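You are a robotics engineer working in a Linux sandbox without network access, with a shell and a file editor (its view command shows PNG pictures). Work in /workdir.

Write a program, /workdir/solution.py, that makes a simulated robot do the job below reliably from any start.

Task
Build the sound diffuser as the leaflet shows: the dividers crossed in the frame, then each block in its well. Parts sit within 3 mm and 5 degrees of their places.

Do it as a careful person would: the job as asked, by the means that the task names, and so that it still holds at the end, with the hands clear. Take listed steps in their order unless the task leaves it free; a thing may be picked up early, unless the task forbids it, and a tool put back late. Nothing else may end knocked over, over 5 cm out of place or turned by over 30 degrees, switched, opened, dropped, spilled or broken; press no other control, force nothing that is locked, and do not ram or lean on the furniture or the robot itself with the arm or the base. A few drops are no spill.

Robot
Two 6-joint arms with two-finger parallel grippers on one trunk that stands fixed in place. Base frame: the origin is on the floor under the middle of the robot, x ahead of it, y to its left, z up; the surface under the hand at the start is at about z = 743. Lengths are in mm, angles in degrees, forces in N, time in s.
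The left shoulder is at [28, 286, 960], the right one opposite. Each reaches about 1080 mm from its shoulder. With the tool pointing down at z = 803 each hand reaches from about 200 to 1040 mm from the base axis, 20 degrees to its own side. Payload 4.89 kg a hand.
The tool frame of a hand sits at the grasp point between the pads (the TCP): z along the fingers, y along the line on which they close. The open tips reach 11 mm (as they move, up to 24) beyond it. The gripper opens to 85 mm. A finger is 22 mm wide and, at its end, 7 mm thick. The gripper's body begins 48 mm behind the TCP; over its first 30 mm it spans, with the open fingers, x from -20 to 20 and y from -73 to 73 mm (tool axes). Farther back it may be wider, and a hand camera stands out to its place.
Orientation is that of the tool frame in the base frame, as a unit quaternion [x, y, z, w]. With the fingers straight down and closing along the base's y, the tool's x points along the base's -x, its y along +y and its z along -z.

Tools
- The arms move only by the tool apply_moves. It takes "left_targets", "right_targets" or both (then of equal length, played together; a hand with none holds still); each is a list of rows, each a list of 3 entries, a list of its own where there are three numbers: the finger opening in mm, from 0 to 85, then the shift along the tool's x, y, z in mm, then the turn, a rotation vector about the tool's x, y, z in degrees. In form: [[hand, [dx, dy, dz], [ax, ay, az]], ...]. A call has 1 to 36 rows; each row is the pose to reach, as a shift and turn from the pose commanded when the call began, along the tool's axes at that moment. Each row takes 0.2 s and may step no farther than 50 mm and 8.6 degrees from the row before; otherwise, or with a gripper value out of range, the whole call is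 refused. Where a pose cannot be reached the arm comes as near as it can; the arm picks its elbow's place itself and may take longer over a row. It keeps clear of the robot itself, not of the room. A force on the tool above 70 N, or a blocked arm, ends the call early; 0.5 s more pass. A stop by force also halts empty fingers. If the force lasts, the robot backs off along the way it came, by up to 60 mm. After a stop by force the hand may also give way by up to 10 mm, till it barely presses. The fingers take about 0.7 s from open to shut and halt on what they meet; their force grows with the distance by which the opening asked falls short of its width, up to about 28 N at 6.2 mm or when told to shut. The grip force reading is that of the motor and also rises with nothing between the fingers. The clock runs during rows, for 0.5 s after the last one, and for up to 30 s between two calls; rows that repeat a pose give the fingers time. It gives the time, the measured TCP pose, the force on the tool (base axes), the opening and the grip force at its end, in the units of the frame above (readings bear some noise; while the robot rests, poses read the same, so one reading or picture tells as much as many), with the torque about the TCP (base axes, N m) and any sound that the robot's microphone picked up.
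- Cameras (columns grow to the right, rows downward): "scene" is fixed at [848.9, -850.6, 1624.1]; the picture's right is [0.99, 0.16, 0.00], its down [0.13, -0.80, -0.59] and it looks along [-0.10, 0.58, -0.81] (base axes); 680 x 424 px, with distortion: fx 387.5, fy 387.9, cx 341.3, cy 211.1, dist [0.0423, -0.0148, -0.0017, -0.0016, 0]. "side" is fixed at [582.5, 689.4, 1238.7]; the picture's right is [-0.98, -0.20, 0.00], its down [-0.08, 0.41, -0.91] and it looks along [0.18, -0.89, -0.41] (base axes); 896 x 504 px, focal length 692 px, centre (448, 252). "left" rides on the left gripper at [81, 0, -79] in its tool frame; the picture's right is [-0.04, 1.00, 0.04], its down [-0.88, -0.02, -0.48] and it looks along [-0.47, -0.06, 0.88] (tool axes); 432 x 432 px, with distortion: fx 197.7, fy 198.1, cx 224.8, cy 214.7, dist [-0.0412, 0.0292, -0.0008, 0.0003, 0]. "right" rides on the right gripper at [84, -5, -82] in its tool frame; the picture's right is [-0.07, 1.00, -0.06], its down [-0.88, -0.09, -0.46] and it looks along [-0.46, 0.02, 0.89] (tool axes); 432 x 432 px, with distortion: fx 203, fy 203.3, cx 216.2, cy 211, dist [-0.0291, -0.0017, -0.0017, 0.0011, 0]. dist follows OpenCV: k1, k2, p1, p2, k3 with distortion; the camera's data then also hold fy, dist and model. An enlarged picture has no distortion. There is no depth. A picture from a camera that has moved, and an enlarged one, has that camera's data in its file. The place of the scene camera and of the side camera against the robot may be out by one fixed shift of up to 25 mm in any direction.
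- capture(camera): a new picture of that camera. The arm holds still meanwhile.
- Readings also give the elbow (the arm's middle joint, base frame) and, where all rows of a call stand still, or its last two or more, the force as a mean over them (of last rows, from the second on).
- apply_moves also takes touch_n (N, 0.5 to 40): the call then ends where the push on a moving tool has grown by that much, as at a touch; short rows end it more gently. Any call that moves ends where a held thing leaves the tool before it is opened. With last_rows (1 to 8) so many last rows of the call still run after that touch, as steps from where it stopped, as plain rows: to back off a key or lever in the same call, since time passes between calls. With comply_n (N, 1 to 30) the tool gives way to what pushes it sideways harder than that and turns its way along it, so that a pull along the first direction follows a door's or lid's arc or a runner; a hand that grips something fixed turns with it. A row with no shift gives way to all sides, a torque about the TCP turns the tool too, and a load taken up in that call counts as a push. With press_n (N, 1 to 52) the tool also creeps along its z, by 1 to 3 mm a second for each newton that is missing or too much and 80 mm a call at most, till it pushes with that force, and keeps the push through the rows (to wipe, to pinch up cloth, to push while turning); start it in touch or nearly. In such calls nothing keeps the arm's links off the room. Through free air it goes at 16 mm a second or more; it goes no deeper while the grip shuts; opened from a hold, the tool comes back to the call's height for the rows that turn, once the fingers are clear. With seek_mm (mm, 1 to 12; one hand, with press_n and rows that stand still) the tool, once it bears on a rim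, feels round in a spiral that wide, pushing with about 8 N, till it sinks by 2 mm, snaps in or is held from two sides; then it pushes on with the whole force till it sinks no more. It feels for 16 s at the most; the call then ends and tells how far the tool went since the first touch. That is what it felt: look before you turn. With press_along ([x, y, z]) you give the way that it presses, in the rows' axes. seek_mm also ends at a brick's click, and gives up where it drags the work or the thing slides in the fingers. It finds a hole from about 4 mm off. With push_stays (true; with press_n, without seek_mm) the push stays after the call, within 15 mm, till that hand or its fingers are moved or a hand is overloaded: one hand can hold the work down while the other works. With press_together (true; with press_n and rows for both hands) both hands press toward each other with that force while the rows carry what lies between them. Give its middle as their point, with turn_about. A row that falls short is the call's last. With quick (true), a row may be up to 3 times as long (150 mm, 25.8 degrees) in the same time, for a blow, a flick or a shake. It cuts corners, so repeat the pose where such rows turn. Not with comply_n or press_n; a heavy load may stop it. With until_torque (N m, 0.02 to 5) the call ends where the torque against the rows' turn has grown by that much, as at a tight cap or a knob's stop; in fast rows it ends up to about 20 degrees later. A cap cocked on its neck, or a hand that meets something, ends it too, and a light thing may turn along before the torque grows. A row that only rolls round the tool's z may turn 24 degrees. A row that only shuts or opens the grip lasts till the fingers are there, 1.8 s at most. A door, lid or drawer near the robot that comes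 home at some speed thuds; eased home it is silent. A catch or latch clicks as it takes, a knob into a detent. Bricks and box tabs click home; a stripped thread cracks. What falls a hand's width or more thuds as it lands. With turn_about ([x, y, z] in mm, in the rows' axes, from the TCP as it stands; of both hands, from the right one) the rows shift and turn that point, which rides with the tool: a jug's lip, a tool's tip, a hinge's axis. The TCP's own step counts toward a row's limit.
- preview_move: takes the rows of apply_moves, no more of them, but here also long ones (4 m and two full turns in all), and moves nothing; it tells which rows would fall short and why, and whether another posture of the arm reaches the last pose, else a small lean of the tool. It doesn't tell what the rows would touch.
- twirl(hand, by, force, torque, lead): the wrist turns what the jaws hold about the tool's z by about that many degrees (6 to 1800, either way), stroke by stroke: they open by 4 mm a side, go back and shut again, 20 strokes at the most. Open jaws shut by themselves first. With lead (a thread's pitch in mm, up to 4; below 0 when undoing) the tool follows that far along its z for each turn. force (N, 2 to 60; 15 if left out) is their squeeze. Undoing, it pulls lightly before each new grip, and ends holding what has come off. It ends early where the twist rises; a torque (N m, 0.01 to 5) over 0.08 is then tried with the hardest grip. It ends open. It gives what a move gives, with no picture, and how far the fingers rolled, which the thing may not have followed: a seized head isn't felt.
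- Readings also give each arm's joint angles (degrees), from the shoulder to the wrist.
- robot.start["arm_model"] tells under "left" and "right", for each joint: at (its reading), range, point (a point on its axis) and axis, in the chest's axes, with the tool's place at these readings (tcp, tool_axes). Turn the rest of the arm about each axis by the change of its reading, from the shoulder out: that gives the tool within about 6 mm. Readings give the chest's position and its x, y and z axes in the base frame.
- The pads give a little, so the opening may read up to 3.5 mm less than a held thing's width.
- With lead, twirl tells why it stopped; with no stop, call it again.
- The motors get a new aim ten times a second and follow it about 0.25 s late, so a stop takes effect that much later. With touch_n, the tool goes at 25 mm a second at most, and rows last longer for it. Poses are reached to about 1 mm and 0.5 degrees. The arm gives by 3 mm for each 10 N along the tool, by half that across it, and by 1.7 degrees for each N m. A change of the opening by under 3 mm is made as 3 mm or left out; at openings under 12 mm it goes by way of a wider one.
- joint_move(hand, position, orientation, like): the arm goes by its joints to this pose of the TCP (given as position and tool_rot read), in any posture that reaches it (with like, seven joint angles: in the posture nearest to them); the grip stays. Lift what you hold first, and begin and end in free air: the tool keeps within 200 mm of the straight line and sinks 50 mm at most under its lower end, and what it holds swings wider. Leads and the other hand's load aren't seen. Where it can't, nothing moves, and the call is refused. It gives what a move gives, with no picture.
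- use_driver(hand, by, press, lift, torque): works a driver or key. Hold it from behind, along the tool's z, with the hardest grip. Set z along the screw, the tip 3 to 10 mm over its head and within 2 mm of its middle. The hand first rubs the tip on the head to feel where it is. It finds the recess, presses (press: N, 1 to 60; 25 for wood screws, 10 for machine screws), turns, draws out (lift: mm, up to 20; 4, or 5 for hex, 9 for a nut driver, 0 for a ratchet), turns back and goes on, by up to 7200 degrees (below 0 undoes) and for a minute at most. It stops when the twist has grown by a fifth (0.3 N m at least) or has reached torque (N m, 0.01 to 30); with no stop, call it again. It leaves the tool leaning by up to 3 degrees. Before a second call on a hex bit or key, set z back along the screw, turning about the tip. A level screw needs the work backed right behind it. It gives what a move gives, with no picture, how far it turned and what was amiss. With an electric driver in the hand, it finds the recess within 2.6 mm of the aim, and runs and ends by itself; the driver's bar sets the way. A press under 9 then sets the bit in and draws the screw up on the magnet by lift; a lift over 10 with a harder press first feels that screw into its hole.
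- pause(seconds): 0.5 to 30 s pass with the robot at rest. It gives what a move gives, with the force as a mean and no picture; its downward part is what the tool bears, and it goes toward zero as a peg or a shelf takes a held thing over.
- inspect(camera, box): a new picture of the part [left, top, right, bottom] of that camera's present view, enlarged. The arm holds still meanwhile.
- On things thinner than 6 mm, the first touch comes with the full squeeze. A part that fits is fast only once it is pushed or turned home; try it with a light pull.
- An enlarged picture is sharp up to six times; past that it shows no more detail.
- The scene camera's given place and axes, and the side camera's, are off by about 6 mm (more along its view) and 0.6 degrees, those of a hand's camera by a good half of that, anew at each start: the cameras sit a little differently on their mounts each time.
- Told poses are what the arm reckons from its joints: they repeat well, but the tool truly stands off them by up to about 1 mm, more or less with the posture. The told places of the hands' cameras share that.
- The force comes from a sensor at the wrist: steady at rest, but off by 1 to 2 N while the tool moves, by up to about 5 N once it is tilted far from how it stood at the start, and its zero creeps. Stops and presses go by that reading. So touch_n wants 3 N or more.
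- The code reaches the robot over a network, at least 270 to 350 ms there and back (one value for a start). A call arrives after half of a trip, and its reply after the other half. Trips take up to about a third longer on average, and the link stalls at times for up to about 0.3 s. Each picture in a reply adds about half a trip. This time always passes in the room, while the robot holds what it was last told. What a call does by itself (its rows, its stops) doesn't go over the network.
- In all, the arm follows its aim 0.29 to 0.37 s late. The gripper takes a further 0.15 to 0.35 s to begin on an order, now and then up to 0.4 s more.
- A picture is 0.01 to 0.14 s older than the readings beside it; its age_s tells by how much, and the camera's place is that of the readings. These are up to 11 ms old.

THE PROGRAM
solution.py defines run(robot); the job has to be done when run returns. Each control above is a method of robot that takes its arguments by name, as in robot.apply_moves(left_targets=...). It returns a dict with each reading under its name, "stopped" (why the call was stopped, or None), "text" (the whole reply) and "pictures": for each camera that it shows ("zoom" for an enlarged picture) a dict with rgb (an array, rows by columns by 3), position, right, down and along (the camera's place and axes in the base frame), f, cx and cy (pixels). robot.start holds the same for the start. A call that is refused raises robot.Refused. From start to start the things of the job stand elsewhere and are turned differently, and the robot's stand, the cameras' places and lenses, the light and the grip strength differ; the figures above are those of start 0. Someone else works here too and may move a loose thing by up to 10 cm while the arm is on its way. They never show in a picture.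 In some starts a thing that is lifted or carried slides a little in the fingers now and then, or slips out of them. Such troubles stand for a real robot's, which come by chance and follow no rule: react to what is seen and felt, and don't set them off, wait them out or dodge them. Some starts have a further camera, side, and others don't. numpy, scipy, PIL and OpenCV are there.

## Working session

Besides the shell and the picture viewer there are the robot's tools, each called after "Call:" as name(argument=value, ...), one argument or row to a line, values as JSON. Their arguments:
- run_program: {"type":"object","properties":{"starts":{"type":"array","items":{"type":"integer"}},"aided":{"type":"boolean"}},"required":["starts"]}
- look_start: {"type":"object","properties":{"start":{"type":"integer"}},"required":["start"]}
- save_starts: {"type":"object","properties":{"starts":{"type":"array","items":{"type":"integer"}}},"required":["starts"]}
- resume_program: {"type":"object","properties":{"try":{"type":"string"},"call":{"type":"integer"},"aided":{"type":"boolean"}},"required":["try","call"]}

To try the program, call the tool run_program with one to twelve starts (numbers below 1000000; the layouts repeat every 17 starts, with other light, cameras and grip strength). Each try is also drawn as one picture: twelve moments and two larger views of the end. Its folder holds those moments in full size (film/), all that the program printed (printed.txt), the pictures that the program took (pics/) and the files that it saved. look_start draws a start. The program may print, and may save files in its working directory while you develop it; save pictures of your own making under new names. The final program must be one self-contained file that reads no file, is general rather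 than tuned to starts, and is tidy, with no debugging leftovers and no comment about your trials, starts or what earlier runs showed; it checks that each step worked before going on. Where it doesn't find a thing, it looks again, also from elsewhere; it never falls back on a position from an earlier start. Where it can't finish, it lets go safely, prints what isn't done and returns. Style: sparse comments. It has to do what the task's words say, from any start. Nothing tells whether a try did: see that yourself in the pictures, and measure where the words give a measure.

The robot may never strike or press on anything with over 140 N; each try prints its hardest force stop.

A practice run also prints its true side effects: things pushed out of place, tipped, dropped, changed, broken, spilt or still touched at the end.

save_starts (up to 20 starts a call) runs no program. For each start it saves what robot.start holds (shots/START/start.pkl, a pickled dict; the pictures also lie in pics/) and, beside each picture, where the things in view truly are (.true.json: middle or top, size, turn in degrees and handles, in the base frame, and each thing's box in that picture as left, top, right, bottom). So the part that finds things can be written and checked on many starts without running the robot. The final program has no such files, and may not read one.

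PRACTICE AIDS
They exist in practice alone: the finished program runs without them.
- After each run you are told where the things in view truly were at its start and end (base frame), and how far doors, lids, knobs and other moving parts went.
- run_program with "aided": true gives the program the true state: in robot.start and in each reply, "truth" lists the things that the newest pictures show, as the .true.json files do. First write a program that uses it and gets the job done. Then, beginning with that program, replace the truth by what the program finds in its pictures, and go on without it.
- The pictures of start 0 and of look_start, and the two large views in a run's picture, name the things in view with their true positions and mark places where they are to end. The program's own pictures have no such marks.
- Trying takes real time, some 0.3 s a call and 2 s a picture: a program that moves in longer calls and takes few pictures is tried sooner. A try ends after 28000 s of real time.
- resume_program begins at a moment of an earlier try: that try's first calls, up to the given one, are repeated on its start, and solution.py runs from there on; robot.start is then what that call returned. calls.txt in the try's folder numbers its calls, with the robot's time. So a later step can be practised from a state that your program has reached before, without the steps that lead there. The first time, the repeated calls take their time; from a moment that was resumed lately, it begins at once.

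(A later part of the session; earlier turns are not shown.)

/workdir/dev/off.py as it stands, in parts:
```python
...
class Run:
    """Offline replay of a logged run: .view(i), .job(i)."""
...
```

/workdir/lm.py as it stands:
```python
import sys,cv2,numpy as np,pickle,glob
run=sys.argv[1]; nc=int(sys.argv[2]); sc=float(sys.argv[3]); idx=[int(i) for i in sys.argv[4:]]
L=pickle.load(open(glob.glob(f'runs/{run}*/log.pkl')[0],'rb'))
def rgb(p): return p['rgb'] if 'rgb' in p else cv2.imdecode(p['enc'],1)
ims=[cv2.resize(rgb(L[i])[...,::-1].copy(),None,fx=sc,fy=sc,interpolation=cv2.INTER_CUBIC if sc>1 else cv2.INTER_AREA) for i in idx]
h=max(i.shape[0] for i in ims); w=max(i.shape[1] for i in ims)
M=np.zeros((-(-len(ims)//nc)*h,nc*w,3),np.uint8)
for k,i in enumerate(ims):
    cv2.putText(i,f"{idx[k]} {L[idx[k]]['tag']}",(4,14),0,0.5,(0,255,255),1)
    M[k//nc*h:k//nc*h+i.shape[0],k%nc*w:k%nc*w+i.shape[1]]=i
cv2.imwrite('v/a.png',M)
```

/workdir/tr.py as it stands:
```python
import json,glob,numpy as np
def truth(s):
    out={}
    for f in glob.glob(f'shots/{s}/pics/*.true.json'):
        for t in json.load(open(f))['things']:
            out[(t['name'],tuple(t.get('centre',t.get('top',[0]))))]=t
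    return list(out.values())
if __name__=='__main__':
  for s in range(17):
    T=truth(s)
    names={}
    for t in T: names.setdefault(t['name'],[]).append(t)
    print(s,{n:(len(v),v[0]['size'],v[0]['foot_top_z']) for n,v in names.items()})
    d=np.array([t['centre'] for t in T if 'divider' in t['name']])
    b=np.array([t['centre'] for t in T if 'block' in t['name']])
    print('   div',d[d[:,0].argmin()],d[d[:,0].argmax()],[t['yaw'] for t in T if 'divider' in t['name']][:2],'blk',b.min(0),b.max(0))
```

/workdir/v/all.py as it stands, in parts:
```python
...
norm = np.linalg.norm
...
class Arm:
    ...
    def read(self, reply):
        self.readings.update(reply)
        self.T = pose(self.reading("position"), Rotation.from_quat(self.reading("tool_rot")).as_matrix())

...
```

```bash
cd /workdir && cat > dev/t7.py <<'E'
exec(open('/workdir/dev/off.py').read())
for s in (8,14):
    r=Run(f'011_start{s}');t0=np.array([t['centre'] for t in truth(s)]);F=r.C['frame'][:3,3];seen=[]
    for i,p in enumerate(r.L):
        for t in p['truth'] or []:
            c=np.array(t['centre'])
            if norm(t0-c,axis=1).min()>6 and norm(c[:2]-F[:2])>125 and t['foot_top_z'][0]<F[2]-25 and all(norm(c-x)>5 for x in seen): seen.append(c);print(s,i,p['tag'],t['name'],c,t['yaw'])
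E
python3 dev/t7.py; grep -h -E "pick|reloc" runs/011_start{8,14}/notes.txt | grep -B2 -A1 reloc | cut -c1-90; grep -h " hold[12]" runs/011_start*/notes.txt runs/010_start*/notes.txt -H| tr -d '[]' | awk '($7^2+$9^2>9 || $11^2>9)' | cut -c10-110; grep -h -m1 " shut" runs/011_start*/notes.txt | awk '{printf "%s ",$6}'
```

```text
8 131 454 short block [ 958. -204.  769.] 136.0
14 171 601 medium block [ 844. -276.  769.] -158.0
 414.2 c252 p119 pick short left [ 724.62 -112.78  769.2 ] share 0.98 moved [ 0.17 -0.   -
 453.8 c277 p131 pick short right [ 890.83 -253.56  769.35] share 0.16 moved [ 2.7  -7.05 
 465.8 c283 p134 relocate [0.79 0.26 0.32]
 469.8 c285 p135 pick short right [ 884.73 -117.89  769.25] share 0.98 moved [-0.95  0.13 
--
 559.6 c332 p159 pick medium left [743.53 -91.21 769.39] share 0.97 moved [-0.14  0.31  0.
 600.9 c357 p171 pick medium right [ 850.52 -333.01  769.07] share 0.15 moved [ 4.46  4.61
 612.5 c363 p174 relocate [0.76 0.22 0.18]
 616.0 c365 p175 pick medium right [ 843.85 -276.87  770.26] share 0.92 moved [-0.04  0.37
start1/notes.txt: 722.8 c467 p224  hold1 0.61 -3.15  0.06 14.97  0.06  3.01  0.01 gap 42.4
start1/notes.txt: 727.0 c471 p227  hold2 0.72  0.86  0.14  8.59  0.04 -1.03  0.02 gap 42.4
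start1/notes.txt: 731.4 c475 p230  hold2 0.91  1.11 -0.29  3.88 -0.11 -1.58 -0.01 gap 42.4
start10/notes.txt: 285.0 c165 p75  hold2 0.85  7.8   0.01  0.54 -0.27  0.78 -0.03 gap 5.2
start11/notes.txt: 268.2 c140 p61  hold1 0.84  0.54  0.06  4.28 -0.06  2.   -0.1  gap 4.8
start11/notes.txt: 483.5 c284 p134  hold2 0.85 -0.03 -0.02  7.37  0.03 -0.29 -0.03 gap 40.5
start11/notes.txt: 740.3 c452 p218  hold2 0.86 -0.21 -0.01  3.33 -0.05 -0.16 -0.04 gap 40.5
start15/notes.txt: 292.1 c165 p76  hold2 0.81  0.45 -0.03 -0.33 -0.14 -4.25 -0.01 gap 5.1
start15/notes.txt: 297.6 c169 p78  hold2 0.87  0.35 -0.02  0.15 -0.03 -4.2  -0.03 gap 5.1
start15/notes.txt: 332.2 c189 p86  hold1 0.94  0.17 -0.31 -3.43 -0.07 -0.45  0.   gap 5.1
start8/notes.txt: 321.9 c190 p87  hold2 0.90  2.1  -0.09  2.37 -0.03  0.63 -0.02 gap 4.7
start0/notes.txt: 358.1 c201 p97  hold1 0.97 0.84 0.06 3.31 0.09 1.54 0.11 gap 5.3
start0/notes.txt: 363.0 c205 p100  hold2 0.88 -0.36 -0.02 -3.06 -0.11 -1.83  0.02 gap 5.3
start0/notes.txt: 397.0 c227 p111  hold1 1.00 -2.46  0.21  2.81 -0.   -2.02  0.06 gap 5.3
start0/notes.txt: 415.1 c236 p114  hold1 0.97  0.56 -0.14  2.61  0.07 -3.35  0.05 gap 5.3
start2/notes.txt: 231.9 c123 p53  hold1 0.96  0.12 -0.11  5.7   0.01 -2.67 -0.03 gap 5.2
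start2/notes.txt: 280.3 c155 p70  hold2 0.86  0.14  0.04  3.68 -0.01  0.2  -0.04 gap 5.2
start2/notes.txt: 283.5 c159 p73  hold2 0.81 -0.25 -0.05  1.8  -0.02  3.63 -0.01 gap 5.2
start2/notes.txt: 317.0 c181 p84  hold2 0.90  0.11 -0.09  3.71 -0.02  1.46 -0.07 gap 5.2
start2/notes.txt: 353.0 c207 p98  hold2 0.81  0.27 -0.04  3.01 -0.    1.11 -0.04 gap 5.2
start3/notes.txt: 371.6 c217 p110  hold1 0.93 -2.91 -0.18 -2.66 -0.01 -0.64 -0.04 gap 5.3
25.4 20.5 34.9 28.5 39.8 18.6 20.2 33.2 
```

```bash
cd /workdir && awk '$1>705 && $1<745' runs/011_start1/notes.txt | grep -v -E 'frame|!!' | cut -c1-135;echo; awk '$1>265 && $1<286' runs/011_start10/notes.txt | grep -E 'pick|hold' | cut -c1-135; awk '$1>462 && $1<490' runs/011_start11/notes.txt | grep -E 'pick|hold' | cut -c1-135; python3 lm.py 011_start1 4 0.75 223 224 226 227
```

```text
 706.8 c459 p222  placed 0.97 [-0.28 -0.15  0.07 -0.15  0.02  0.22]
 712.0 c461 p223 pick tall left [579.91 -96.9  784.65] share 0.96 moved [ 0.21  0.38 -0.89 -0.    0.    0.38] lean 0.0 cost 0.0
 717.1 c463 p223  down None [ 0.29  0.39  0.26  0.03  0.37 -0.02] [-0.3  0.5  0.3] [ 34.3  42.7   0.   79.  121.4  90.1 -12.6]
 720.8 c465 p223  shut 42.4 27.9 [-0.43  0.64  0.15] [-0.1  -0.15  0.02] [ 0.36  0.32  0.16  0.03  0.37 -0.02]
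 722.8 c466 p223  lifted None 42.4 [ 0.9  0.6 -1.1] [-0.11  0.13  0.  ]
 722.8 c467 p224  hold1 0.61 [-3.15  0.06 14.97  0.06  3.01  0.01] gap 42.4
 727.0 c471 p227  hold2 0.72 [ 0.86  0.14  8.59  0.04 -1.03  0.02] gap 42.4
 727.0 c471 p227   off [ 0.34 -0.19 79.89 -0.88 -0.14 -0.41] [-0.4  0.4 -1.1]
 731.4 c475 p230  hold2 0.91 [ 1.11 -0.29  3.88 -0.11 -1.58 -0.01] gap 42.4
 731.4 c475 p230   off [-0.29 -0.19 33.04 -1.44 -0.29  0.07] [-0.2  0.8 -0.7]
 739.0 c479 p232  hold2 0.93 [-0.03 -0.03  0.06 -0.02 -0.03 -0.02] gap 42.4
 739.0 c479 p232   off [-0.65  0.29  0.18 -0.06  0.13  0.08] [0.1 0.7 1.6]
 743.5 c483 p234  placed 0.93 [-0.45  0.12  0.12  0.04  0.05  0.19]

 269.9 c155 p71 pick upper left [728.22 280.07 761.17] share 0.90 moved [-6.7   0.11  0.81 -0.   -0.    0.  ] lean 0 cost 0.0
 280.2 c161 p72  hold1 0.93 [-0.18  0.12 -0.15 -0.12 -1.13  0.06] gap 5.2
 285.0 c165 p75  hold2 0.85 [ 7.8   0.01  0.54 -0.27  0.78 -0.03] gap 5.2
 468.5 c274 p130 pick short right [ 797.39 -526.33  773.66] share 0.95 moved [ 0.49  0.12  0.61 -0.   -0.   -1.63] lean 0.0 cost 10.15
 478.7 c280 p131  hold1 0.91 [-0.16  0.08  0.17 -0.01 -0.29 -0.01] gap 40.5
 483.5 c284 p134  hold2 0.85 [-0.03 -0.02  7.37  0.03 -0.29 -0.03] gap 40.5
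 487.2 c288 p137  hold2 0.83 [ 0.03  0.01 -0.02  0.04  0.05 -0.02] gap 40.5Traceback (most recent call last):
  File "/workdir/lm.py", line 5, in <module>
    ims=[cv2.resize(rgb(L[i])[...,::-1].copy(),None,fx=sc,fy=sc,interpolation=cv2.INTER_CUBIC if sc>1 else cv2.INTER_AREA) for i in idx]
                        ~^^^
IndexError: list index out of range
```

View /workdir/v/a.png

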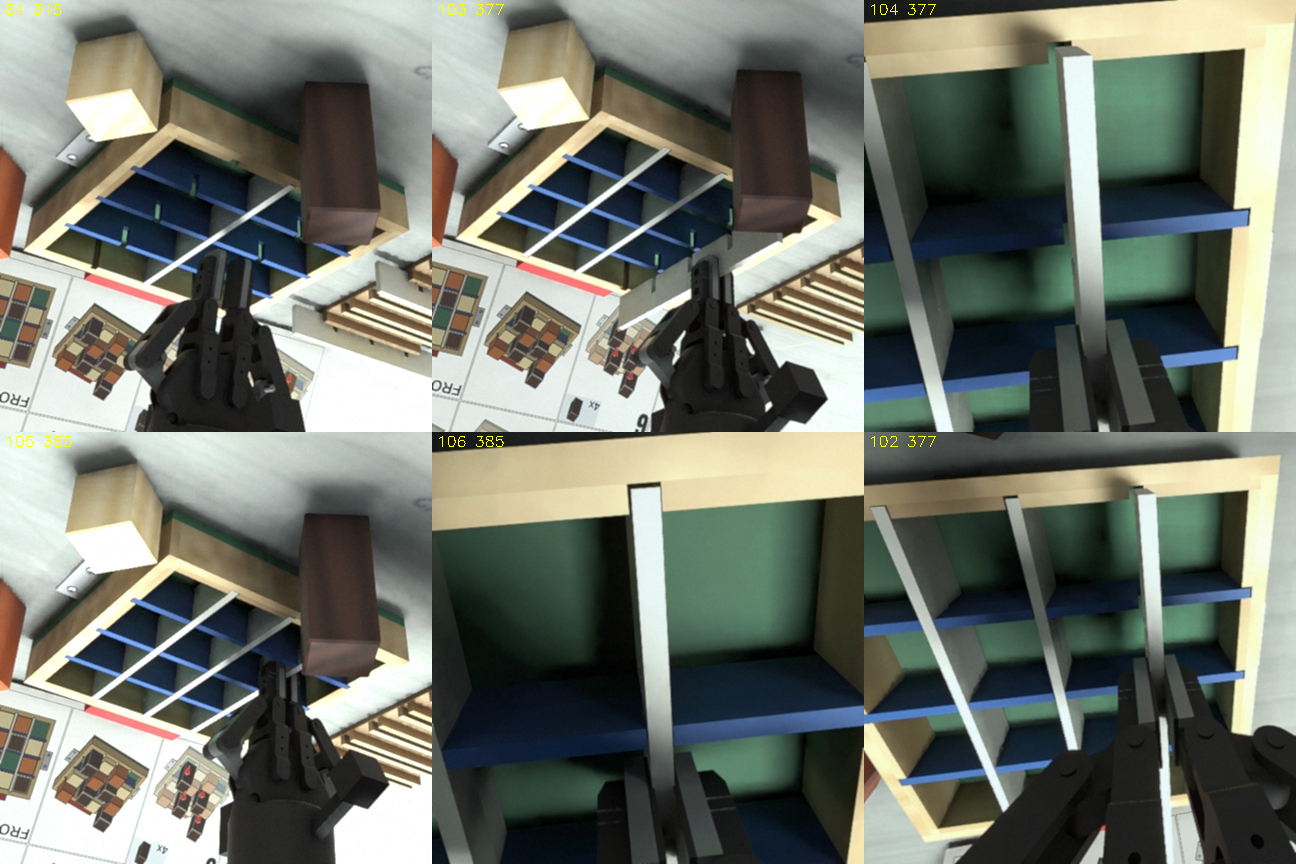

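```bash
cd /workdir && wc -l src/*.py dev/*.py && cat build.sh && cat src/10_geo.py src/20_arm.py
```

```text
   206 src/10_geo.py
   200 src/20_arm.py
   222 src/30_see.py
   216 src/40_find.py
   289 src/50_cell.py
   206 src/60_plan.py
   214 src/70_job.py
    35 dev/base0.py
    25 dev/col.py
    13 dev/ed.py
    24 dev/leaf0.py
    94 dev/meas.py
    47 dev/meas2.py
    33 dev/off.py
    55 dev/survey.py
     9 dev/t1.py
     6 dev/t2.py
     9 dev/t3.py
    15 dev/t4.py
    20 dev/t5.py
    13 dev/t6.py
     7 dev/t7.py
    24 dev/t_find.py
    14 dev/t_kin.py
    24 dev/t_plan.py
    18 dev/t_seek.py
    45 dev/wrap.py
  2083 total
#!/bin/bash
# build.sh dev | final
cd /workdir
if [ "$1" = final ]; then cat src/*.py | grep -v '#dbg$' > solution.py; else cat src/*.py dev/wrap.py $2 > solution.py; fi
python3 -m py_compile solution.py && wc -l solution.py
"""Builds the sound diffuser: lower dividers, upper dividers, then the blocks as the leaflet's plan shows.

Lengths are in mm, angles in degrees, poses are 4x4 matrices in the base frame.
"""
from functools import cached_property, lru_cache
from itertools import product

import cv2
import numpy as np
from scipy.ndimage import gaussian_filter1d, maximum_filter1d
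from scipy.optimize import least_squares, linear_sum_assignment
from scipy.spatial.transform import Rotation

# Proportions of the kit; its scale is measured.
PITCH, WALL, FLOOR, INNER, OUTER, SLOT, GROOVE = 49.0, 30.0, 8.0, 95.5, 107.5, 5.8, 5.0
SIZES = {"lower": (199.4, 5.0, 30.0), "upper": (199.4, 5.0, 30.0),
         "short": (42.6, 42.6, 50.0), "medium": (42.6, 42.6, 75.0), "tall": (42.6, 42.6, 100.0)}
DIVIDERS, BLOCKS = ("lower", "upper"), ("short", "medium", "tall")
CHAMFER, RACK_BASE = 1.5, 6.0
TABLE_GUESS = 743.0
TABLE_TOP = np.array([[-400.0, 420.0], [-620.0, 620.0]])
X, Y, Z = np.eye(3)
norm = np.linalg.norm


class Trouble(Exception):
    """A step did not work out."""


# ---------------------------------------------------------------- geometry

def unit(v):
    return v / norm(v, axis=-1, keepdims=True)


def pose(p=(0, 0, 0), axes=None):
    T = np.eye(4)
    T[:3, 3] = p
    if axes is not None:
        T[:3, :3] = axes
    return T


def twist(x):
    return pose(x[:3], cv2.Rodrigues(np.radians(np.asarray(x[3:], float)))[0])


def untwist(T):
    return np.r_[T[:3, 3], Rotation.from_matrix(T[:3, :3]).as_rotvec(degrees=True)]


def turn(axis, angle):
    return twist(np.r_[0, 0, 0, axis * angle])


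def inv(T):
    return pose(-T[:3, :3].T @ T[:3, 3], T[:3, :3].T)


def carry(T, points):
    return points @ T[:3, :3].T + T[:3, 3]


def heading(v):
    return np.degrees(np.arctan2(v[1], v[0]))


def between(A, B, u):
    return A @ twist(u * untwist(inv(A) @ B))


def span(reach, step):
    n = int(round(reach / step))
    return np.arange(-n, n + 1) * step


DOWN, PADS = turn(Y, 180), pose(15 * Z)
CORNERS = np.array(list(product((-1, 1), repeat=3)), float)


def box(centre, half, axes=np.eye(3)):
    """A box is five rows: its three axes, its centre and its half sizes."""
    return np.vstack([np.transpose(axes), centre, half])[None]


def slab(xs, ys, zs):
    ends = np.array([xs, ys, zs], float)
    return box(ends.mean(1), abs(ends[:, 1] - ends[:, 0]) / 2)


def bar(a, b, side, half_side, half_across):
    along = unit(b - a)
    axes = np.c_[along, side, np.cross(along, side)]
    return box((a + b) / 2, [norm(b - a) / 2, half_side, half_across], axes)


def join(boxes):
    return np.concatenate([np.zeros((0, 5, 3)), *boxes])


def put(T, boxes, grow=0.0):
    out = boxes.copy()
    out[:, :4] = boxes[:, :4] @ T[:3, :3].T
    out[:, 3] += T[:3, 3]
    out[:, 4] += grow
    return out


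def corners(boxes):
    return ((CORNERS * boxes[:, 4:5]) @ boxes[:, :3] + boxes[:, 3:4]).reshape(-1, 3)


def clearance(A, B, enough=40.0):
    """Least separation of two sets of boxes; below zero where they overlap."""
    if not len(A) or not len(B):
        return enough
    d = A[:, None, 3] - B[None, :, 3]
    outside = np.maximum(abs(np.einsum("abk,bjk->abj", d, B[:, :3])) - B[:, 4], 0)
    i, j = np.nonzero(norm(outside, axis=2) - norm(A[:, 4], axis=1)[:, None] < enough)
    if not len(i):
        return enough
    a, b = A[i], B[j]
    crossed = np.cross(a[:, :3, None], b[:, None, :3]).reshape(-1, 9, 3)
    axes = unit(np.concatenate([a[:, :3], b[:, :3], crossed + 1e-9], 1))
    gap = abs(axes @ d[i, j][..., None])
    for c in (a, b):
        gap -= abs(axes @ c[:, :3].transpose(0, 2, 1)) @ c[:, 4, :, None]
    return min(enough, gap.max(1).min())


def hidden(eye, points, boxes):
    """Which points lie behind one of the boxes."""
    if not len(boxes) or not len(points):
        return np.zeros(len(points), bool)
    axes = boxes[:, :3].transpose(0, 2, 1)
    start = (eye - boxes[:, 3:4]) @ axes
    rate = 1 / ((points - eye) @ axes + 1e-12)
    mid, half = -start * rate, abs(boxes[:, 4:5] * rate)
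    near, far = (mid - half).max(2), (mid + half).min(2)
    return ((near < far) & (near < 1) & (far > 0)).any(0)


# ---------------------------------------------------------------- shapes

class Shape:
    """Points along a thing's edges, and the boxes that fill it."""

    def __init__(self, edges, boxes, scale, copies=1, spacing=3.5):
        points, tangents = [], []
        for a, b in np.array(edges, float):
            n = max(3, int(norm(b - a) / spacing))
            points.append(a + np.arange(1, n + 1)[:, None] / (n + 1) * (b - a))
            tangents.append(np.tile(unit(b - a), (n, 1)))
        turns = [turn(Z, 360 * k / copies) for k in range(copies)]
        self.points = np.vstack([carry(T, np.vstack(points)) for T in turns]) * scale
        self.tangents = np.vstack([carry(T, np.vstack(tangents)) for T in turns])
        self.boxes = join(put(T, join(boxes)) for T in turns)
        self.boxes[:, 3:] *= scale


def lands(half):
    """The stretches between the three slots."""
    cuts = [-half] + [k * PITCH + s * SLOT / 2 for k in (-1, 0, 1) for s in (-1, 1)] + [half]
    return list(zip(cuts[::2], cuts[1::2]))


@lru_cache(None)
def frame_shape(scale):
    """Its origin is the middle of the rim; x points to the red tab."""
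    back = INNER + GROOVE
    edges = [((OUTER, -OUTER, 0), (OUTER, OUTER, 0))]
    boxes = [slab((back, OUTER), (-OUTER, OUTER), (-WALL - FLOOR, 0))]
    for a, b in lands(INNER):
        edges += [((INNER, a, z), (INNER, b, z)) for z in (0, -WALL)]
        boxes.append(slab((INNER, back + 1), (a, b), (-WALL, 0)))
        for y in (a, b):
            if abs(y) < INNER:
                edges += [((INNER, y, 0), (back, y, 0)), ((INNER, y, 0), (INNER, y, -WALL / 2))]
    edges += [((back, k * PITCH - SLOT / 2, 0), (back, k * PITCH + SLOT / 2, 0)) for k in (-1, 0, 1)]
    return Shape(edges, boxes, scale, 4, 4.0)


@lru_cache(None)
def part_shape(kind, scale):
    x, y, z = np.array(SIZES[kind]) / 2
    if kind in BLOCKS:
        c = CHAMFER
        edges = [((x, y, c - z), (x, y, z - c))]
        for s in (-1, 1):
            edges += [((x, -y, s * (z - c)), (x, y, s * (z - c))), ((x - c, c - y, s * z), (x - c, y - c, s * z))]
        shape = Shape(edges, [box((0, 0, 0), (x, y, z - c)), box((0, 0, 0), (x - c, y - c, z))], scale, 4)
        shape.boxes = shape.boxes[:2]
        return shape
    top = z if kind == "lower" else -z
    edges = [((-x, y, -top), (x, y, -top)), ((x, -y, z), (x, y, z)), ((x, -y, -z), (x, y, -z))]
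    boxes = [slab((0, x), (-y, y), (0, -top))]
    for a, b in lands(x):
        edges.append(((a, y, top), (b, y, top)))
        edges += [((c, y, top), (c, y, -top if abs(c) == x else 0)) for c in (a, b)]
        if b < x:
            edges.append(((b, -y, top), (b, y, top)))
        if a > 0:
            boxes.append(slab((a, b), (-y, y), (-z, z)))
    return Shape(edges, boxes, scale, 2)


# ---------------------------------------------------------------- arms

def tip_reach(opening):
    """How far the finger tips stand beyond the TCP."""
    return np.sqrt(57.15 ** 2 - (opening / 2 - 6) ** 2) - 33


@lru_cache(None)
def gripper_boxes(opening):
    face, tip = opening / 2, tip_reach(opening)
    boxes = [slab((-20, 20), (-38, 38), (-96, -47)), slab((-38, 38), (-38, 38), (-200, -96)),
             slab((-57, -30), (-19, 19), (-122, -80))]
    for s in (-1, 1):
        knuckle = np.array([0, s * (face + 25), tip - 47])
        crank = np.array([0, s * (58 + opening / 9), -68 - opening * 0.3])
        boxes += [slab((-11, 11), (s * face, s * (face + 7.5)), (tip - 38, tip)),
                  slab((-10, 10), (s * (face + 5), s * (face + 13.5)), (tip - 44, tip - 6)),
                  slab((-20, 20), (s * min(face, 15), s * (face + 22)), (-70, tip - 41)),
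                  bar(knuckle, crank, X, 15, 8)]
    return join(boxes)


SCATTER = np.array([0.4, 0.4, 0.4, 0.2, 0.2, 0.2])


class Arm:
    """One arm: its kinematics, its camera, its moves and what it holds."""

    def __init__(self, robot, name, readings):
        self.robot, self.name, self.readings = robot, name, readings
        model = robot.start["arm_model"][name]
        point, axis = np.array(model["point"]), np.array(model["axis"])
        flat = point - np.outer(point @ axis[1], axis[1])
        self.base = point[0] + robot.start["chest position"]
        self.offset = (point[5] - point[0]) @ axis[1]
        self.upper, self.fore = norm(flat[3] - flat[1]), norm(flat[4] - flat[3])
        self.neck, self.tool = (abs((model["tcp"] - point[5]) @ axis[k]) for k in (5, 6))
        self.side = np.sign(self.base[1])
        self.read(robot.start)
        self.mounts = [inv(self.T) @ camera_pose(robot.start["pictures"][name])]
        self.mount, self.mount_error, self.neutral = self.mounts[0], np.eye(4), None
        self.opening, self.part, self.hold = 85, None, None
        self.aim, self.doubt = self.T, np.diag(SCATTER ** 2)

    def read(self, reply):
        self.readings.update(reply)
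        self.T = pose(self.reading("position"), Rotation.from_quat(self.reading("tool_rot")).as_matrix())

    def reading(self, what):
        return np.array(self.readings[f"{self.name}_{what}"], float)

    @property
    def gap(self):
        return float(self.reading("finger_gap"))

    @property
    def camera(self):
        return self.mount @ self.mount_error

    def outward(self, p):
        """The level direction in which the arm stretches to reach p."""
        d = p[:2] - self.base[:2]
        a = np.arctan2(d[1], d[0]) - np.arcsin(np.clip(self.offset / norm(d), -1, 1))
        return np.array([np.cos(a), np.sin(a), 0])

    def joints(self, T, spare=2.0):
        """Elbow-up joint angles (radians) for a tool pose, or None if it is out of reach."""
        z = T[:3, 2]
        wrist = T[:3, 3] - self.tool * z
        out = self.outward(wrist)
        across = np.array([-out[1], out[0], 0])
        if abs(z @ across) > 0.93:
            return None
        neck = unit(np.array([-z[2] * across[1], z[2] * across[0], z @ out]))
        d = wrist - self.neck * neck - self.offset * across - self.base
        length = norm(d)
        if d @ out < 200 or length > self.upper + self.fore - spare:
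            return None
        elbow = np.arccos((length ** 2 - self.upper ** 2 - self.fore ** 2) / (2 * self.upper * self.fore))
        lean = np.arctan2(d @ out, d[2]) - np.arcsin(self.fore * np.sin(elbow) / length)
        pitch = np.arctan2(-neck[2], neck @ out)
        roll = np.arctan2(-T[:3, 1] @ neck, -T[:3, 0] @ neck)
        if abs(roll) > np.radians(171) or abs(pitch) > np.radians(100):
            return None
        return np.array([np.arctan2(out[1], out[0]), lean, elbow, pitch, np.arcsin(z @ across), roll])

    def chain(self, q):
        out, across = np.array([np.cos(q[0]), np.sin(q[0]), 0]), np.array([-np.sin(q[0]), np.cos(q[0]), 0])
        elbow = self.base + self.upper * (np.sin(q[1]) * out + np.cos(q[1]) * Z)
        end = elbow + self.fore * (np.sin(q[1] + q[2]) * out + np.cos(q[1] + q[2]) * Z)
        neck = np.cos(q[3]) * out - np.sin(q[3]) * Z
        z = np.sin(q[4]) * across - np.cos(q[4]) * (np.sin(q[3]) * out + np.cos(q[3]) * Z)
        y = np.cross(neck, z)
        axes = np.c_[-np.cos(q[5]) * neck - np.sin(q[5]) * y, np.cos(q[5]) * y - np.sin(q[5]) * neck, z]
        T = pose(end + self.offset * across + self.neck * neck + self.tool * z, axes)
        return T, elbow, end, across, neck

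    def hand_boxes(self, T, opening):
        eye = self.camera
        housing = box(eye[:3, 3] - 14 * eye[:3, 2], (24, 17, 17), eye[:3, :3])
        fingers = gripper_boxes(int(round(np.clip(opening, 0, 85))))
        return put(T, join([fingers, housing, slab((35, 75), (-12, 12), (-128, -98))]))

    def link_boxes(self, q):
        T, elbow, end, across, neck = self.chain(q)
        z = T[:3, 2]
        wrist, bend = T[:3, 3] - self.tool * z, end + self.offset * across
        return join([bar(wrist + 45 * z, wrist - 58 * z, neck, 41, 41), bar(wrist, bend - 58 * neck, across, 41, 41),
                     bar(bend, end - 0.45 * self.offset * across, neck, 41, 41), bar(elbow, end, across, 48, 48)])

    def boxes(self, T, opening, spare=0.0):
        q = self.joints(T, spare)
        return None if q is None else join([self.hand_boxes(T, opening), self.link_boxes(q)])

    def retarget(self, aim, stopped):
        """Carries the commanded pose, and the doubt about it, along a move."""
        back = inv(aim) @ self.aim
        A = np.kron(np.eye(2), back[:3, :3])
        A[:3, 3:] = np.radians(np.cross(back[:3, 3], back[:3, :3].T).T)
        drift = norm(untwist(back) / SCATTER) / 500 * np.repeat([1, 0.2], 3) + 0.3 * stopped
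        self.aim, self.doubt = aim, A @ self.doubt @ A.T + np.diag((drift * SCATTER) ** 2)

    def trim(self):
        """In free air the tool scatters about the commanded pose, which tells that pose. False if it was far off."""
        miss, total = untwist(inv(self.aim) @ self.T), self.doubt + np.diag(SCATTER ** 2)
        TRIMS.append(miss)  #dbg
        if miss @ np.linalg.solve(total, miss) > 45:
            note("far off", miss, self.readings["text"][:300])  #dbg
            self.aim, self.doubt = self.T, np.diag((2 * SCATTER) ** 2)
            return False
        gain = self.doubt @ np.linalg.inv(total)
        self.aim, self.doubt = self.aim @ twist(gain @ miss), self.doubt - gain @ self.doubt
        return True

    def play(self, poses, opening=None, **options):
        """Runs the poses as rows; tells why they were stopped, if they were."""
        if opening is not None:
            self.opening = float(opening)
        poses = list(poses)
        while poses:
            rows, path = [], [self.aim]
            while poses and len(rows) < 36:
                x = untwist(inv(self.aim) @ poses[0])
                if rows and norm(x[3:]) > 170:
                    break
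                rows.append([self.opening, x[:3].tolist(), x[3:].tolist()])
                path.append(twist(untwist(poses.pop(0))))
            try:
                reply = self.robot.apply_moves(**{f"{self.name}_targets": rows}, **options)
            except self.robot.Refused as refusal:
                raise Trouble(f"a move was refused: {refusal}") from refusal
            self.read(reply)
            if reply["stopped"]:
                way = [between(a, b, u) for a, b in zip(path, path[1:]) for u in np.linspace(0, 1, 30)]
                self.retarget(min(way, key=lambda T: norm(untwist(inv(T) @ self.T) / SCATTER)), True)
                if norm(untwist(inv(self.aim) @ self.T) / SCATTER) > 12:
                    self.trim()
                return reply["stopped"]
            self.retarget(path[-1], False)
        return None

    def follow(self, path, step=44.0, settle=0, **options):
        """Moves through the poses, easing in and out."""
        path = [self.aim, *path]
        hops = [untwist(inv(a) @ b) for a, b in zip(path, path[1:])]
        marks = np.cumsum([0] + [max(norm(x[:3]) / step, norm(x[3:]) / min(8.0, step / 2), 1e-6) for x in hops])
        for n in range(1, 1000):
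            speeds = np.minimum(1, np.minimum(np.arange(1, n + 1) / 2, np.arange(n, 0, -1) / 3))
            if speeds.sum() >= marks[-1]:
                break
        at = np.interp(np.cumsum(speeds) / speeds.sum() * marks[-1], marks, np.arange(len(path)))
        poses = [between(path[int(u)], path[int(u) + 1], u % 1) for u in at[:-1]]
        return self.play(poses + [path[-1]] * (1 + settle), **options)

    def shift(self, by, step=30.0, **options):
        return self.follow([pose(by) @ self.aim], step, **options)

    def grip(self, opening):
        self.play([self.aim] * 3, opening)

    def rest(self, seconds=0.5):
        self.read(self.robot.pause(seconds=seconds))

    def look(self, points=None, margin=12):
        """A picture from the hand's camera, enlarged to the points if some are given."""
        lens = self.robot.start["pictures"][self.name]
        full = np.array(lens["rgb"].shape[1::-1])
        low, size = np.zeros(2), full.min()
        if points is not None:
            q = carry(inv(self.T @ self.camera), points)
            uv = np.clip(q[:, :2] / np.maximum(q[:, 2:], 1) * lens["f"] + (lens["cx"], lens["cy"]), 0, full)
            size = np.clip(np.ptp(uv, axis=0).max() + 2 * margin, size / 6, size)
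            low = np.clip((uv.min(0) + uv.max(0) - size) / 2, 0, full - size)
        left, top, size = int(low[0]), int(low[1]), int(size)
        picture = self.robot.inspect(camera=self.name, box=[left, top, left + size, top + size])["pictures"]["zoom"]
        self.T = camera_pose(picture) @ inv(self.mount)
        fingers = put(self.T, gripper_boxes(int(np.clip(self.gap + 1, 0, 85))))
        return View(picture, self.mount_error, fingers, self.neutral)
```

```bash
cd /workdir && cat src/30_see.py
```

```text
# ---------------------------------------------------------------- pictures

def camera_pose(picture):
    u, _, v = np.linalg.svd(np.c_[picture["right"], picture["down"], picture["along"]])
    return pose(picture["position"], u @ v)


def sample(image, uv, mode=cv2.INTER_LINEAR):
    flat = np.clip(uv, -9, 9999).reshape(-1, 2).astype(np.float32)
    rows = np.resize(flat, (len(flat) // 512 + 1, 512, 2))
    values = cv2.remap(image, rows, None, mode, borderMode=cv2.BORDER_REPLICATE)
    return values.reshape(-1, *image.shape[2:])[:len(flat)].reshape(uv.shape[:-1] + image.shape[2:])


def grain(rgb):
    """Edge directions as doubled angles, their strength levelled off."""
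    smooth = cv2.GaussianBlur(np.log(rgb + 25), (0, 0), 0.9)
    gy, gx = np.gradient(smooth, axis=(0, 1))
    xx, yy, xy = (np.einsum("ijk,ijk->ij", a, b) for a, b in ((gx, gx), (gy, gy), (gx, gy)))
    return np.dstack([xx - yy, 2 * xy]) / (xx + yy + 0.04 ** 2)[..., None]


class View:
    """A picture with its camera and the fingers that stand in it."""

    def __init__(self, picture, error=np.eye(4), fingers=join([]), neutral=None):
        self.rgb = np.asarray(picture["rgb"], np.float32)
        self.f, self.centre = picture["f"], np.array([picture["cx"], picture["cy"]]) - 0.5
        self.told = camera_pose(picture)
        self.T = self.told @ error
        self.fingers = put(np.eye(4), fingers, 1.5)
        self.neutral = self.grey() if neutral is None else neutral

    @property
    def eye(self):
        return self.T[:3, 3]

    def project(self, points):
        q = (points - self.eye) @ self.T[:3, :3]
        return np.where(q[..., 2:] > 1, q[..., :2] / np.maximum(q[..., 2:], 1) * self.f + self.centre, -1e4)

    def rays(self, uv):
        d = (np.asarray(uv) - self.centre) / self.f
        return unit(np.concatenate([d, np.ones_like(d[..., :1])], -1) @ self.T[:3, :3].T)

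    def within(self, uv, border=3):
        rows, columns = self.rgb.shape[:2]
        u, v = uv[..., 0], uv[..., 1]
        return (u > border) & (v > border) & (u < columns - 1 - border) & (v < rows - 1 - border)

    def density(self, points):
        """Pixels a millimetre at the points."""
        return self.f / np.maximum((points - self.eye) @ self.T[:3, 2], 1)

    def visible(self, shape, T, others):
        points = carry(T, shape.points)
        k = np.nonzero(self.within(self.project(points)))[0]
        k = k[~hidden(self.eye, points[k], put(T, shape.boxes, -0.03))]
        return k[~hidden(self.eye, points[k], join([self.fingers, others]))]

    def cover(self, boxes):
        """The pixels that the boxes take up."""
        mask = np.zeros(self.rgb.shape[:2], np.uint8)
        for q in carry(inv(self.T), corners(boxes)).reshape(-1, 8, 3):
            if (q[:, 2] > 5).sum() >= 4:
                uv = np.clip(q[:, :2] / np.maximum(q[:, 2:], 5) * self.f + self.centre, -2e4, 2e4)
                cv2.fillConvexPoly(mask, cv2.convexHull(np.int32(uv.round())), 1)
        return mask > 0

    def grey(self):
        """The colour that grey has in this picture."""
        pixels = self.rgb[::4, ::4].reshape(-1, 3)
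        pixels = pixels[pixels.max(1) >= np.percentile(pixels.max(1), 35)]
        tint = np.ptp(pixels, axis=1) / (pixels.max(1) + 1)
        return np.median(pixels[tint <= max(0.2, np.percentile(tint, 20))], 0)

    @cached_property
    def tints(self):
        """Red over green, green over blue and brightness, as logarithms against grey."""
        r, g, b = np.moveaxis(np.log((cv2.GaussianBlur(self.rgb, (0, 0), 0.7) + 8) / (self.neutral + 8)), -1, 0)
        return np.float32([r - g, g - b, g])

    @cached_property
    def blind(self):
        return self.cover(self.fingers)

    @cached_property
    def grain(self):
        return grain(self.rgb)


def edge_scores(shape, poses, views, others, slack, most=160):
    """How well each of some like poses lays the shape's edges on the pictures' edges."""
    total, count = np.zeros(len(poses)), 0
    middle = poses[len(poses) // 2]
    axes = poses[:, :3, :3].transpose(0, 2, 1)
    for view in views:
        k = view.visible(shape, middle, others)
        if len(k) < 8:
            continue
        weight, k = len(k), k[::len(k) // most + 1]
        points = shape.points[k] @ axes + poses[:, None, :3, 3]
        uv = view.project(points)
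        t = unit(view.project(points + 0.1 * shape.tangents[k] @ axes) - uv + 1e-9)
        blur = min(slack * view.density(middle[:3, 3]), 12)
        field = sample(cv2.GaussianBlur(view.grain, (0, 0), blur) if blur > 0.7 else view.grain, uv)
        score = field[..., 0] * (t[..., 1] ** 2 - t[..., 0] ** 2) - 2 * field[..., 1] * t[..., 0] * t[..., 1]
        total += weight * (score * view.within(uv)).mean(1)
        count += weight
    return total / max(count, 1)


def variants(T, shifts, turns=((0,), (0,), (0,))):
    """Poses on a grid of shifts and turns along T's own axes."""
    spins = np.array([twist(np.r_[0, 0, 0, w]) for w in product(*turns)])
    moves = np.array(list(product(*shifts)), float)
    grid = np.repeat(spins, len(moves), 0)
    grid[:, :3, 3] = np.tile(moves, (len(spins), 1))
    return T @ grid


def find_edges(view, points, tangents, reach):
    """For each edge point the nearby edge of the picture: its place, its normal, and if there is one."""
    uv = view.project(points)
    t = unit(view.project(points + 0.1 * tangents) - uv + 1e-9)
    normal = t[:, ::-1] * (-1, 1)
    reach = np.clip(reach * view.density(points), 1.8, 30)[:, None]
    steps = span(reach.max() + 3, 0.5)
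    line = uv[:, None] + steps[:, None] * normal[:, None]
    strip = np.mean([sample(view.rgb, line + k * t[:, None], cv2.INTER_CUBIC) for k in (-1.5, -0.5, 0.5, 1.5)], 0)
    slope = 2 * norm(gaussian_filter1d(strip, 1.4, axis=1, order=1), axis=2)
    strength = (slope / (1.0 + 0.012 * strip.mean(2)))[:, 1:-1]
    peak = (slope[:, 1:-1] > slope[:, :-2]) & (slope[:, 1:-1] >= slope[:, 2:]) & (strength > 1)
    peak &= slope[:, 1:-1] > 0.3 * maximum_filter1d(slope, 13, axis=1)[:, 1:-1]
    merit = peak * (abs(steps[1:-1]) < reach) * np.minimum(strength, 6) * np.exp(-1.4 * (steps[1:-1] / reach) ** 2)
    best, each = merit.argmax(1) + 1, np.arange(len(uv))
    a, b, c = slope[each, best - 1], slope[each, best], slope[each, best + 1]
    offset = steps[best] + 0.25 * np.clip((a - c) / np.minimum(a - 2 * b + c, -1e-6), -1, 1)
    return uv + offset[:, None] * normal, normal, merit.max(1) > 0


def fit_edges(shape, T, views, others, freedom, reaches=(2.0, 1.2, 0.7, 0.5)):
    """Refines a pose. freedom: its spread along and about its own axes. Also gives the share of edges found."""
    start, stiffness = T, 1 / np.square(np.array(freedom, float))
    seen = [(view, view.visible(shape, T, others)) for view in views]
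    seen = [(view, k) for view, k in seen if len(k) >= 6]
    if not seen:
        return T, 0.0
    for reach in reaches:
        found = [find_edges(v, carry(T, shape.points[k]), shape.tangents[k] @ T[:3, :3].T, reach) for v, k in seen]
        for _ in range(4):
            H, g, hits = np.diag(stiffness), stiffness * untwist(inv(start) @ T), []
            for (view, k), (uv, normal, ok) in zip(seen, found):
                points = carry(T, shape.points[k])
                now, density = view.project(points), view.density(points)
                miss = ((now - uv) * normal).sum(1)
                pull = np.c_[normal, -(normal * (now - view.centre)).sum(1) / view.f] * density[:, None]
                pull = pull @ view.T[:3, :3].T @ T[:3, :3]
                J = np.c_[pull, np.radians(np.cross(shape.points[k], pull))]
                weight = ok / (1 + (miss / np.maximum(0.4, reach * density / 3.5)) ** 2) ** 2
                H, g = H + J.T @ (J * weight[:, None]), g + J.T @ (weight * miss)
                hits.append(ok & (abs(miss) < np.maximum(0.8, 0.3 * density)))
            T = T @ twist(-np.linalg.solve(H, g))
    hits = np.concatenate(hits)
    return T, hits.sum() / max(len(hits), 25)


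def plane_grid(T, xs, ys):
    u, v = np.meshgrid(xs, ys)
    return carry(T, np.dstack([u, v, np.zeros_like(u)]))


def spot_frame(view):
    """A rough pose of the frame from its green floor, or None."""
    xs, ys = np.arange(350, 1150, 2.0), np.arange(-700, 700, 2.0)
    uv = view.project(plane_grid(pose(Z * (TABLE_GUESS + FLOOR)), xs, ys))
    r, g, b = np.moveaxis(np.log(sample(view.rgb, uv) + 8) - np.log(view.neutral + 8), -1, 0)
    green = np.uint8((g - r > 0.2) & (g - b > 0.04) & view.within(uv))
    green = cv2.morphologyEx(green, cv2.MORPH_OPEN, np.ones((7, 7), np.uint8))
    outlines = cv2.findContours(green, cv2.RETR_EXTERNAL, cv2.CHAIN_APPROX_SIMPLE)[0]
    for outline in sorted(outlines, key=cv2.contourArea, reverse=True):
        (u, v), sides, angle = cv2.minAreaRect(outline)
        if 60 < min(sides) and max(sides) < 120 and cv2.contourArea(outline) > 0.6 * sides[0] * sides[1]:
            centre = np.array([xs[0] + 2 * u, ys[0] + 2 * v, TABLE_GUESS + FLOOR])
            ray = (view.eye - centre) / (view.eye - centre)[2]
            return pose(centre + (ray + Z) * WALL / 2) @ turn(Z, (angle + 45) % 90 - 45)
    return None


def fit_frame(view, T, scale, reach):
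    """The frame's pose as this one picture has it, and the share of its edges that were found."""
    shape, nothing = frame_shape(scale), join([])
    ray = T[:3, 3] - view.eye
    sizes = span(reach / 170, 0.025)
    turns = ((0,), (0,), span(reach / 4, 2) if reach > 15 else (0,))
    poses = np.concatenate([variants(pose(k * ray) @ T, (span(reach, 3), span(reach, 3), (0,)), turns) for k in sizes])
    order = np.argsort(-edge_scores(shape, poses, [view], nothing, 1.2))
    fits = [fit_edges(shape, poses[k], [view], nothing, (9, 9, 9, 0.5, 0.5, 3), (3, 2, 1.2, 0.7, 0.5))
            for k in order[:4]]
    return fit_edges(shape, max(fits, key=lambda fit: fit[1])[0], [view], nothing, (9, 9, 9, 2, 2, 2), (1, 0.6, 0.5))


def adjust(sightings, arms):
    """Solves for the frame, the kit's scale and the cameras' mounts from sightings (arm, view, pose, scale)."""
    model = CORNERS * (OUTER, OUTER, WALL / 4) - Z * WALL / 4
    seen = [view.project(carry(T, model * scale)) for _, view, T, scale in sightings]

    def misses(x):
        points = carry(pose(x[:3]) @ turn(Z, x[3]), model * x[4])
        out = [x[5:17] / np.tile([3, 3, 3, 0.3, 0.3, 0.3], 2) * 0.5, x[17:] / 0.5 * 0.5]
        for (arm, view, _, _), uv in zip(sightings, seen):
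            k = 5 + 6 * arms.index(arm)
            q = carry(inv(view.told @ twist(x[k:k + 6])), points + arm.side * x[17:])
            out.append((q[:, :2] / q[:, 2:] * view.f + view.centre - uv).ravel() * 200 / view.f)
        return np.concatenate(out)

    T, scale = sightings[-1][2:]
    x = least_squares(misses, np.r_[T[:3, 3], heading(T[:, 0]), scale, np.zeros(15)], loss="soft_l1",
                      f_scale=0.5, x_scale="jac").x
    return pose(x[:3]) @ turn(Z, x[3]), round(float(x[4]), 4), [twist(x[5:11]), twist(x[11:17])]
```

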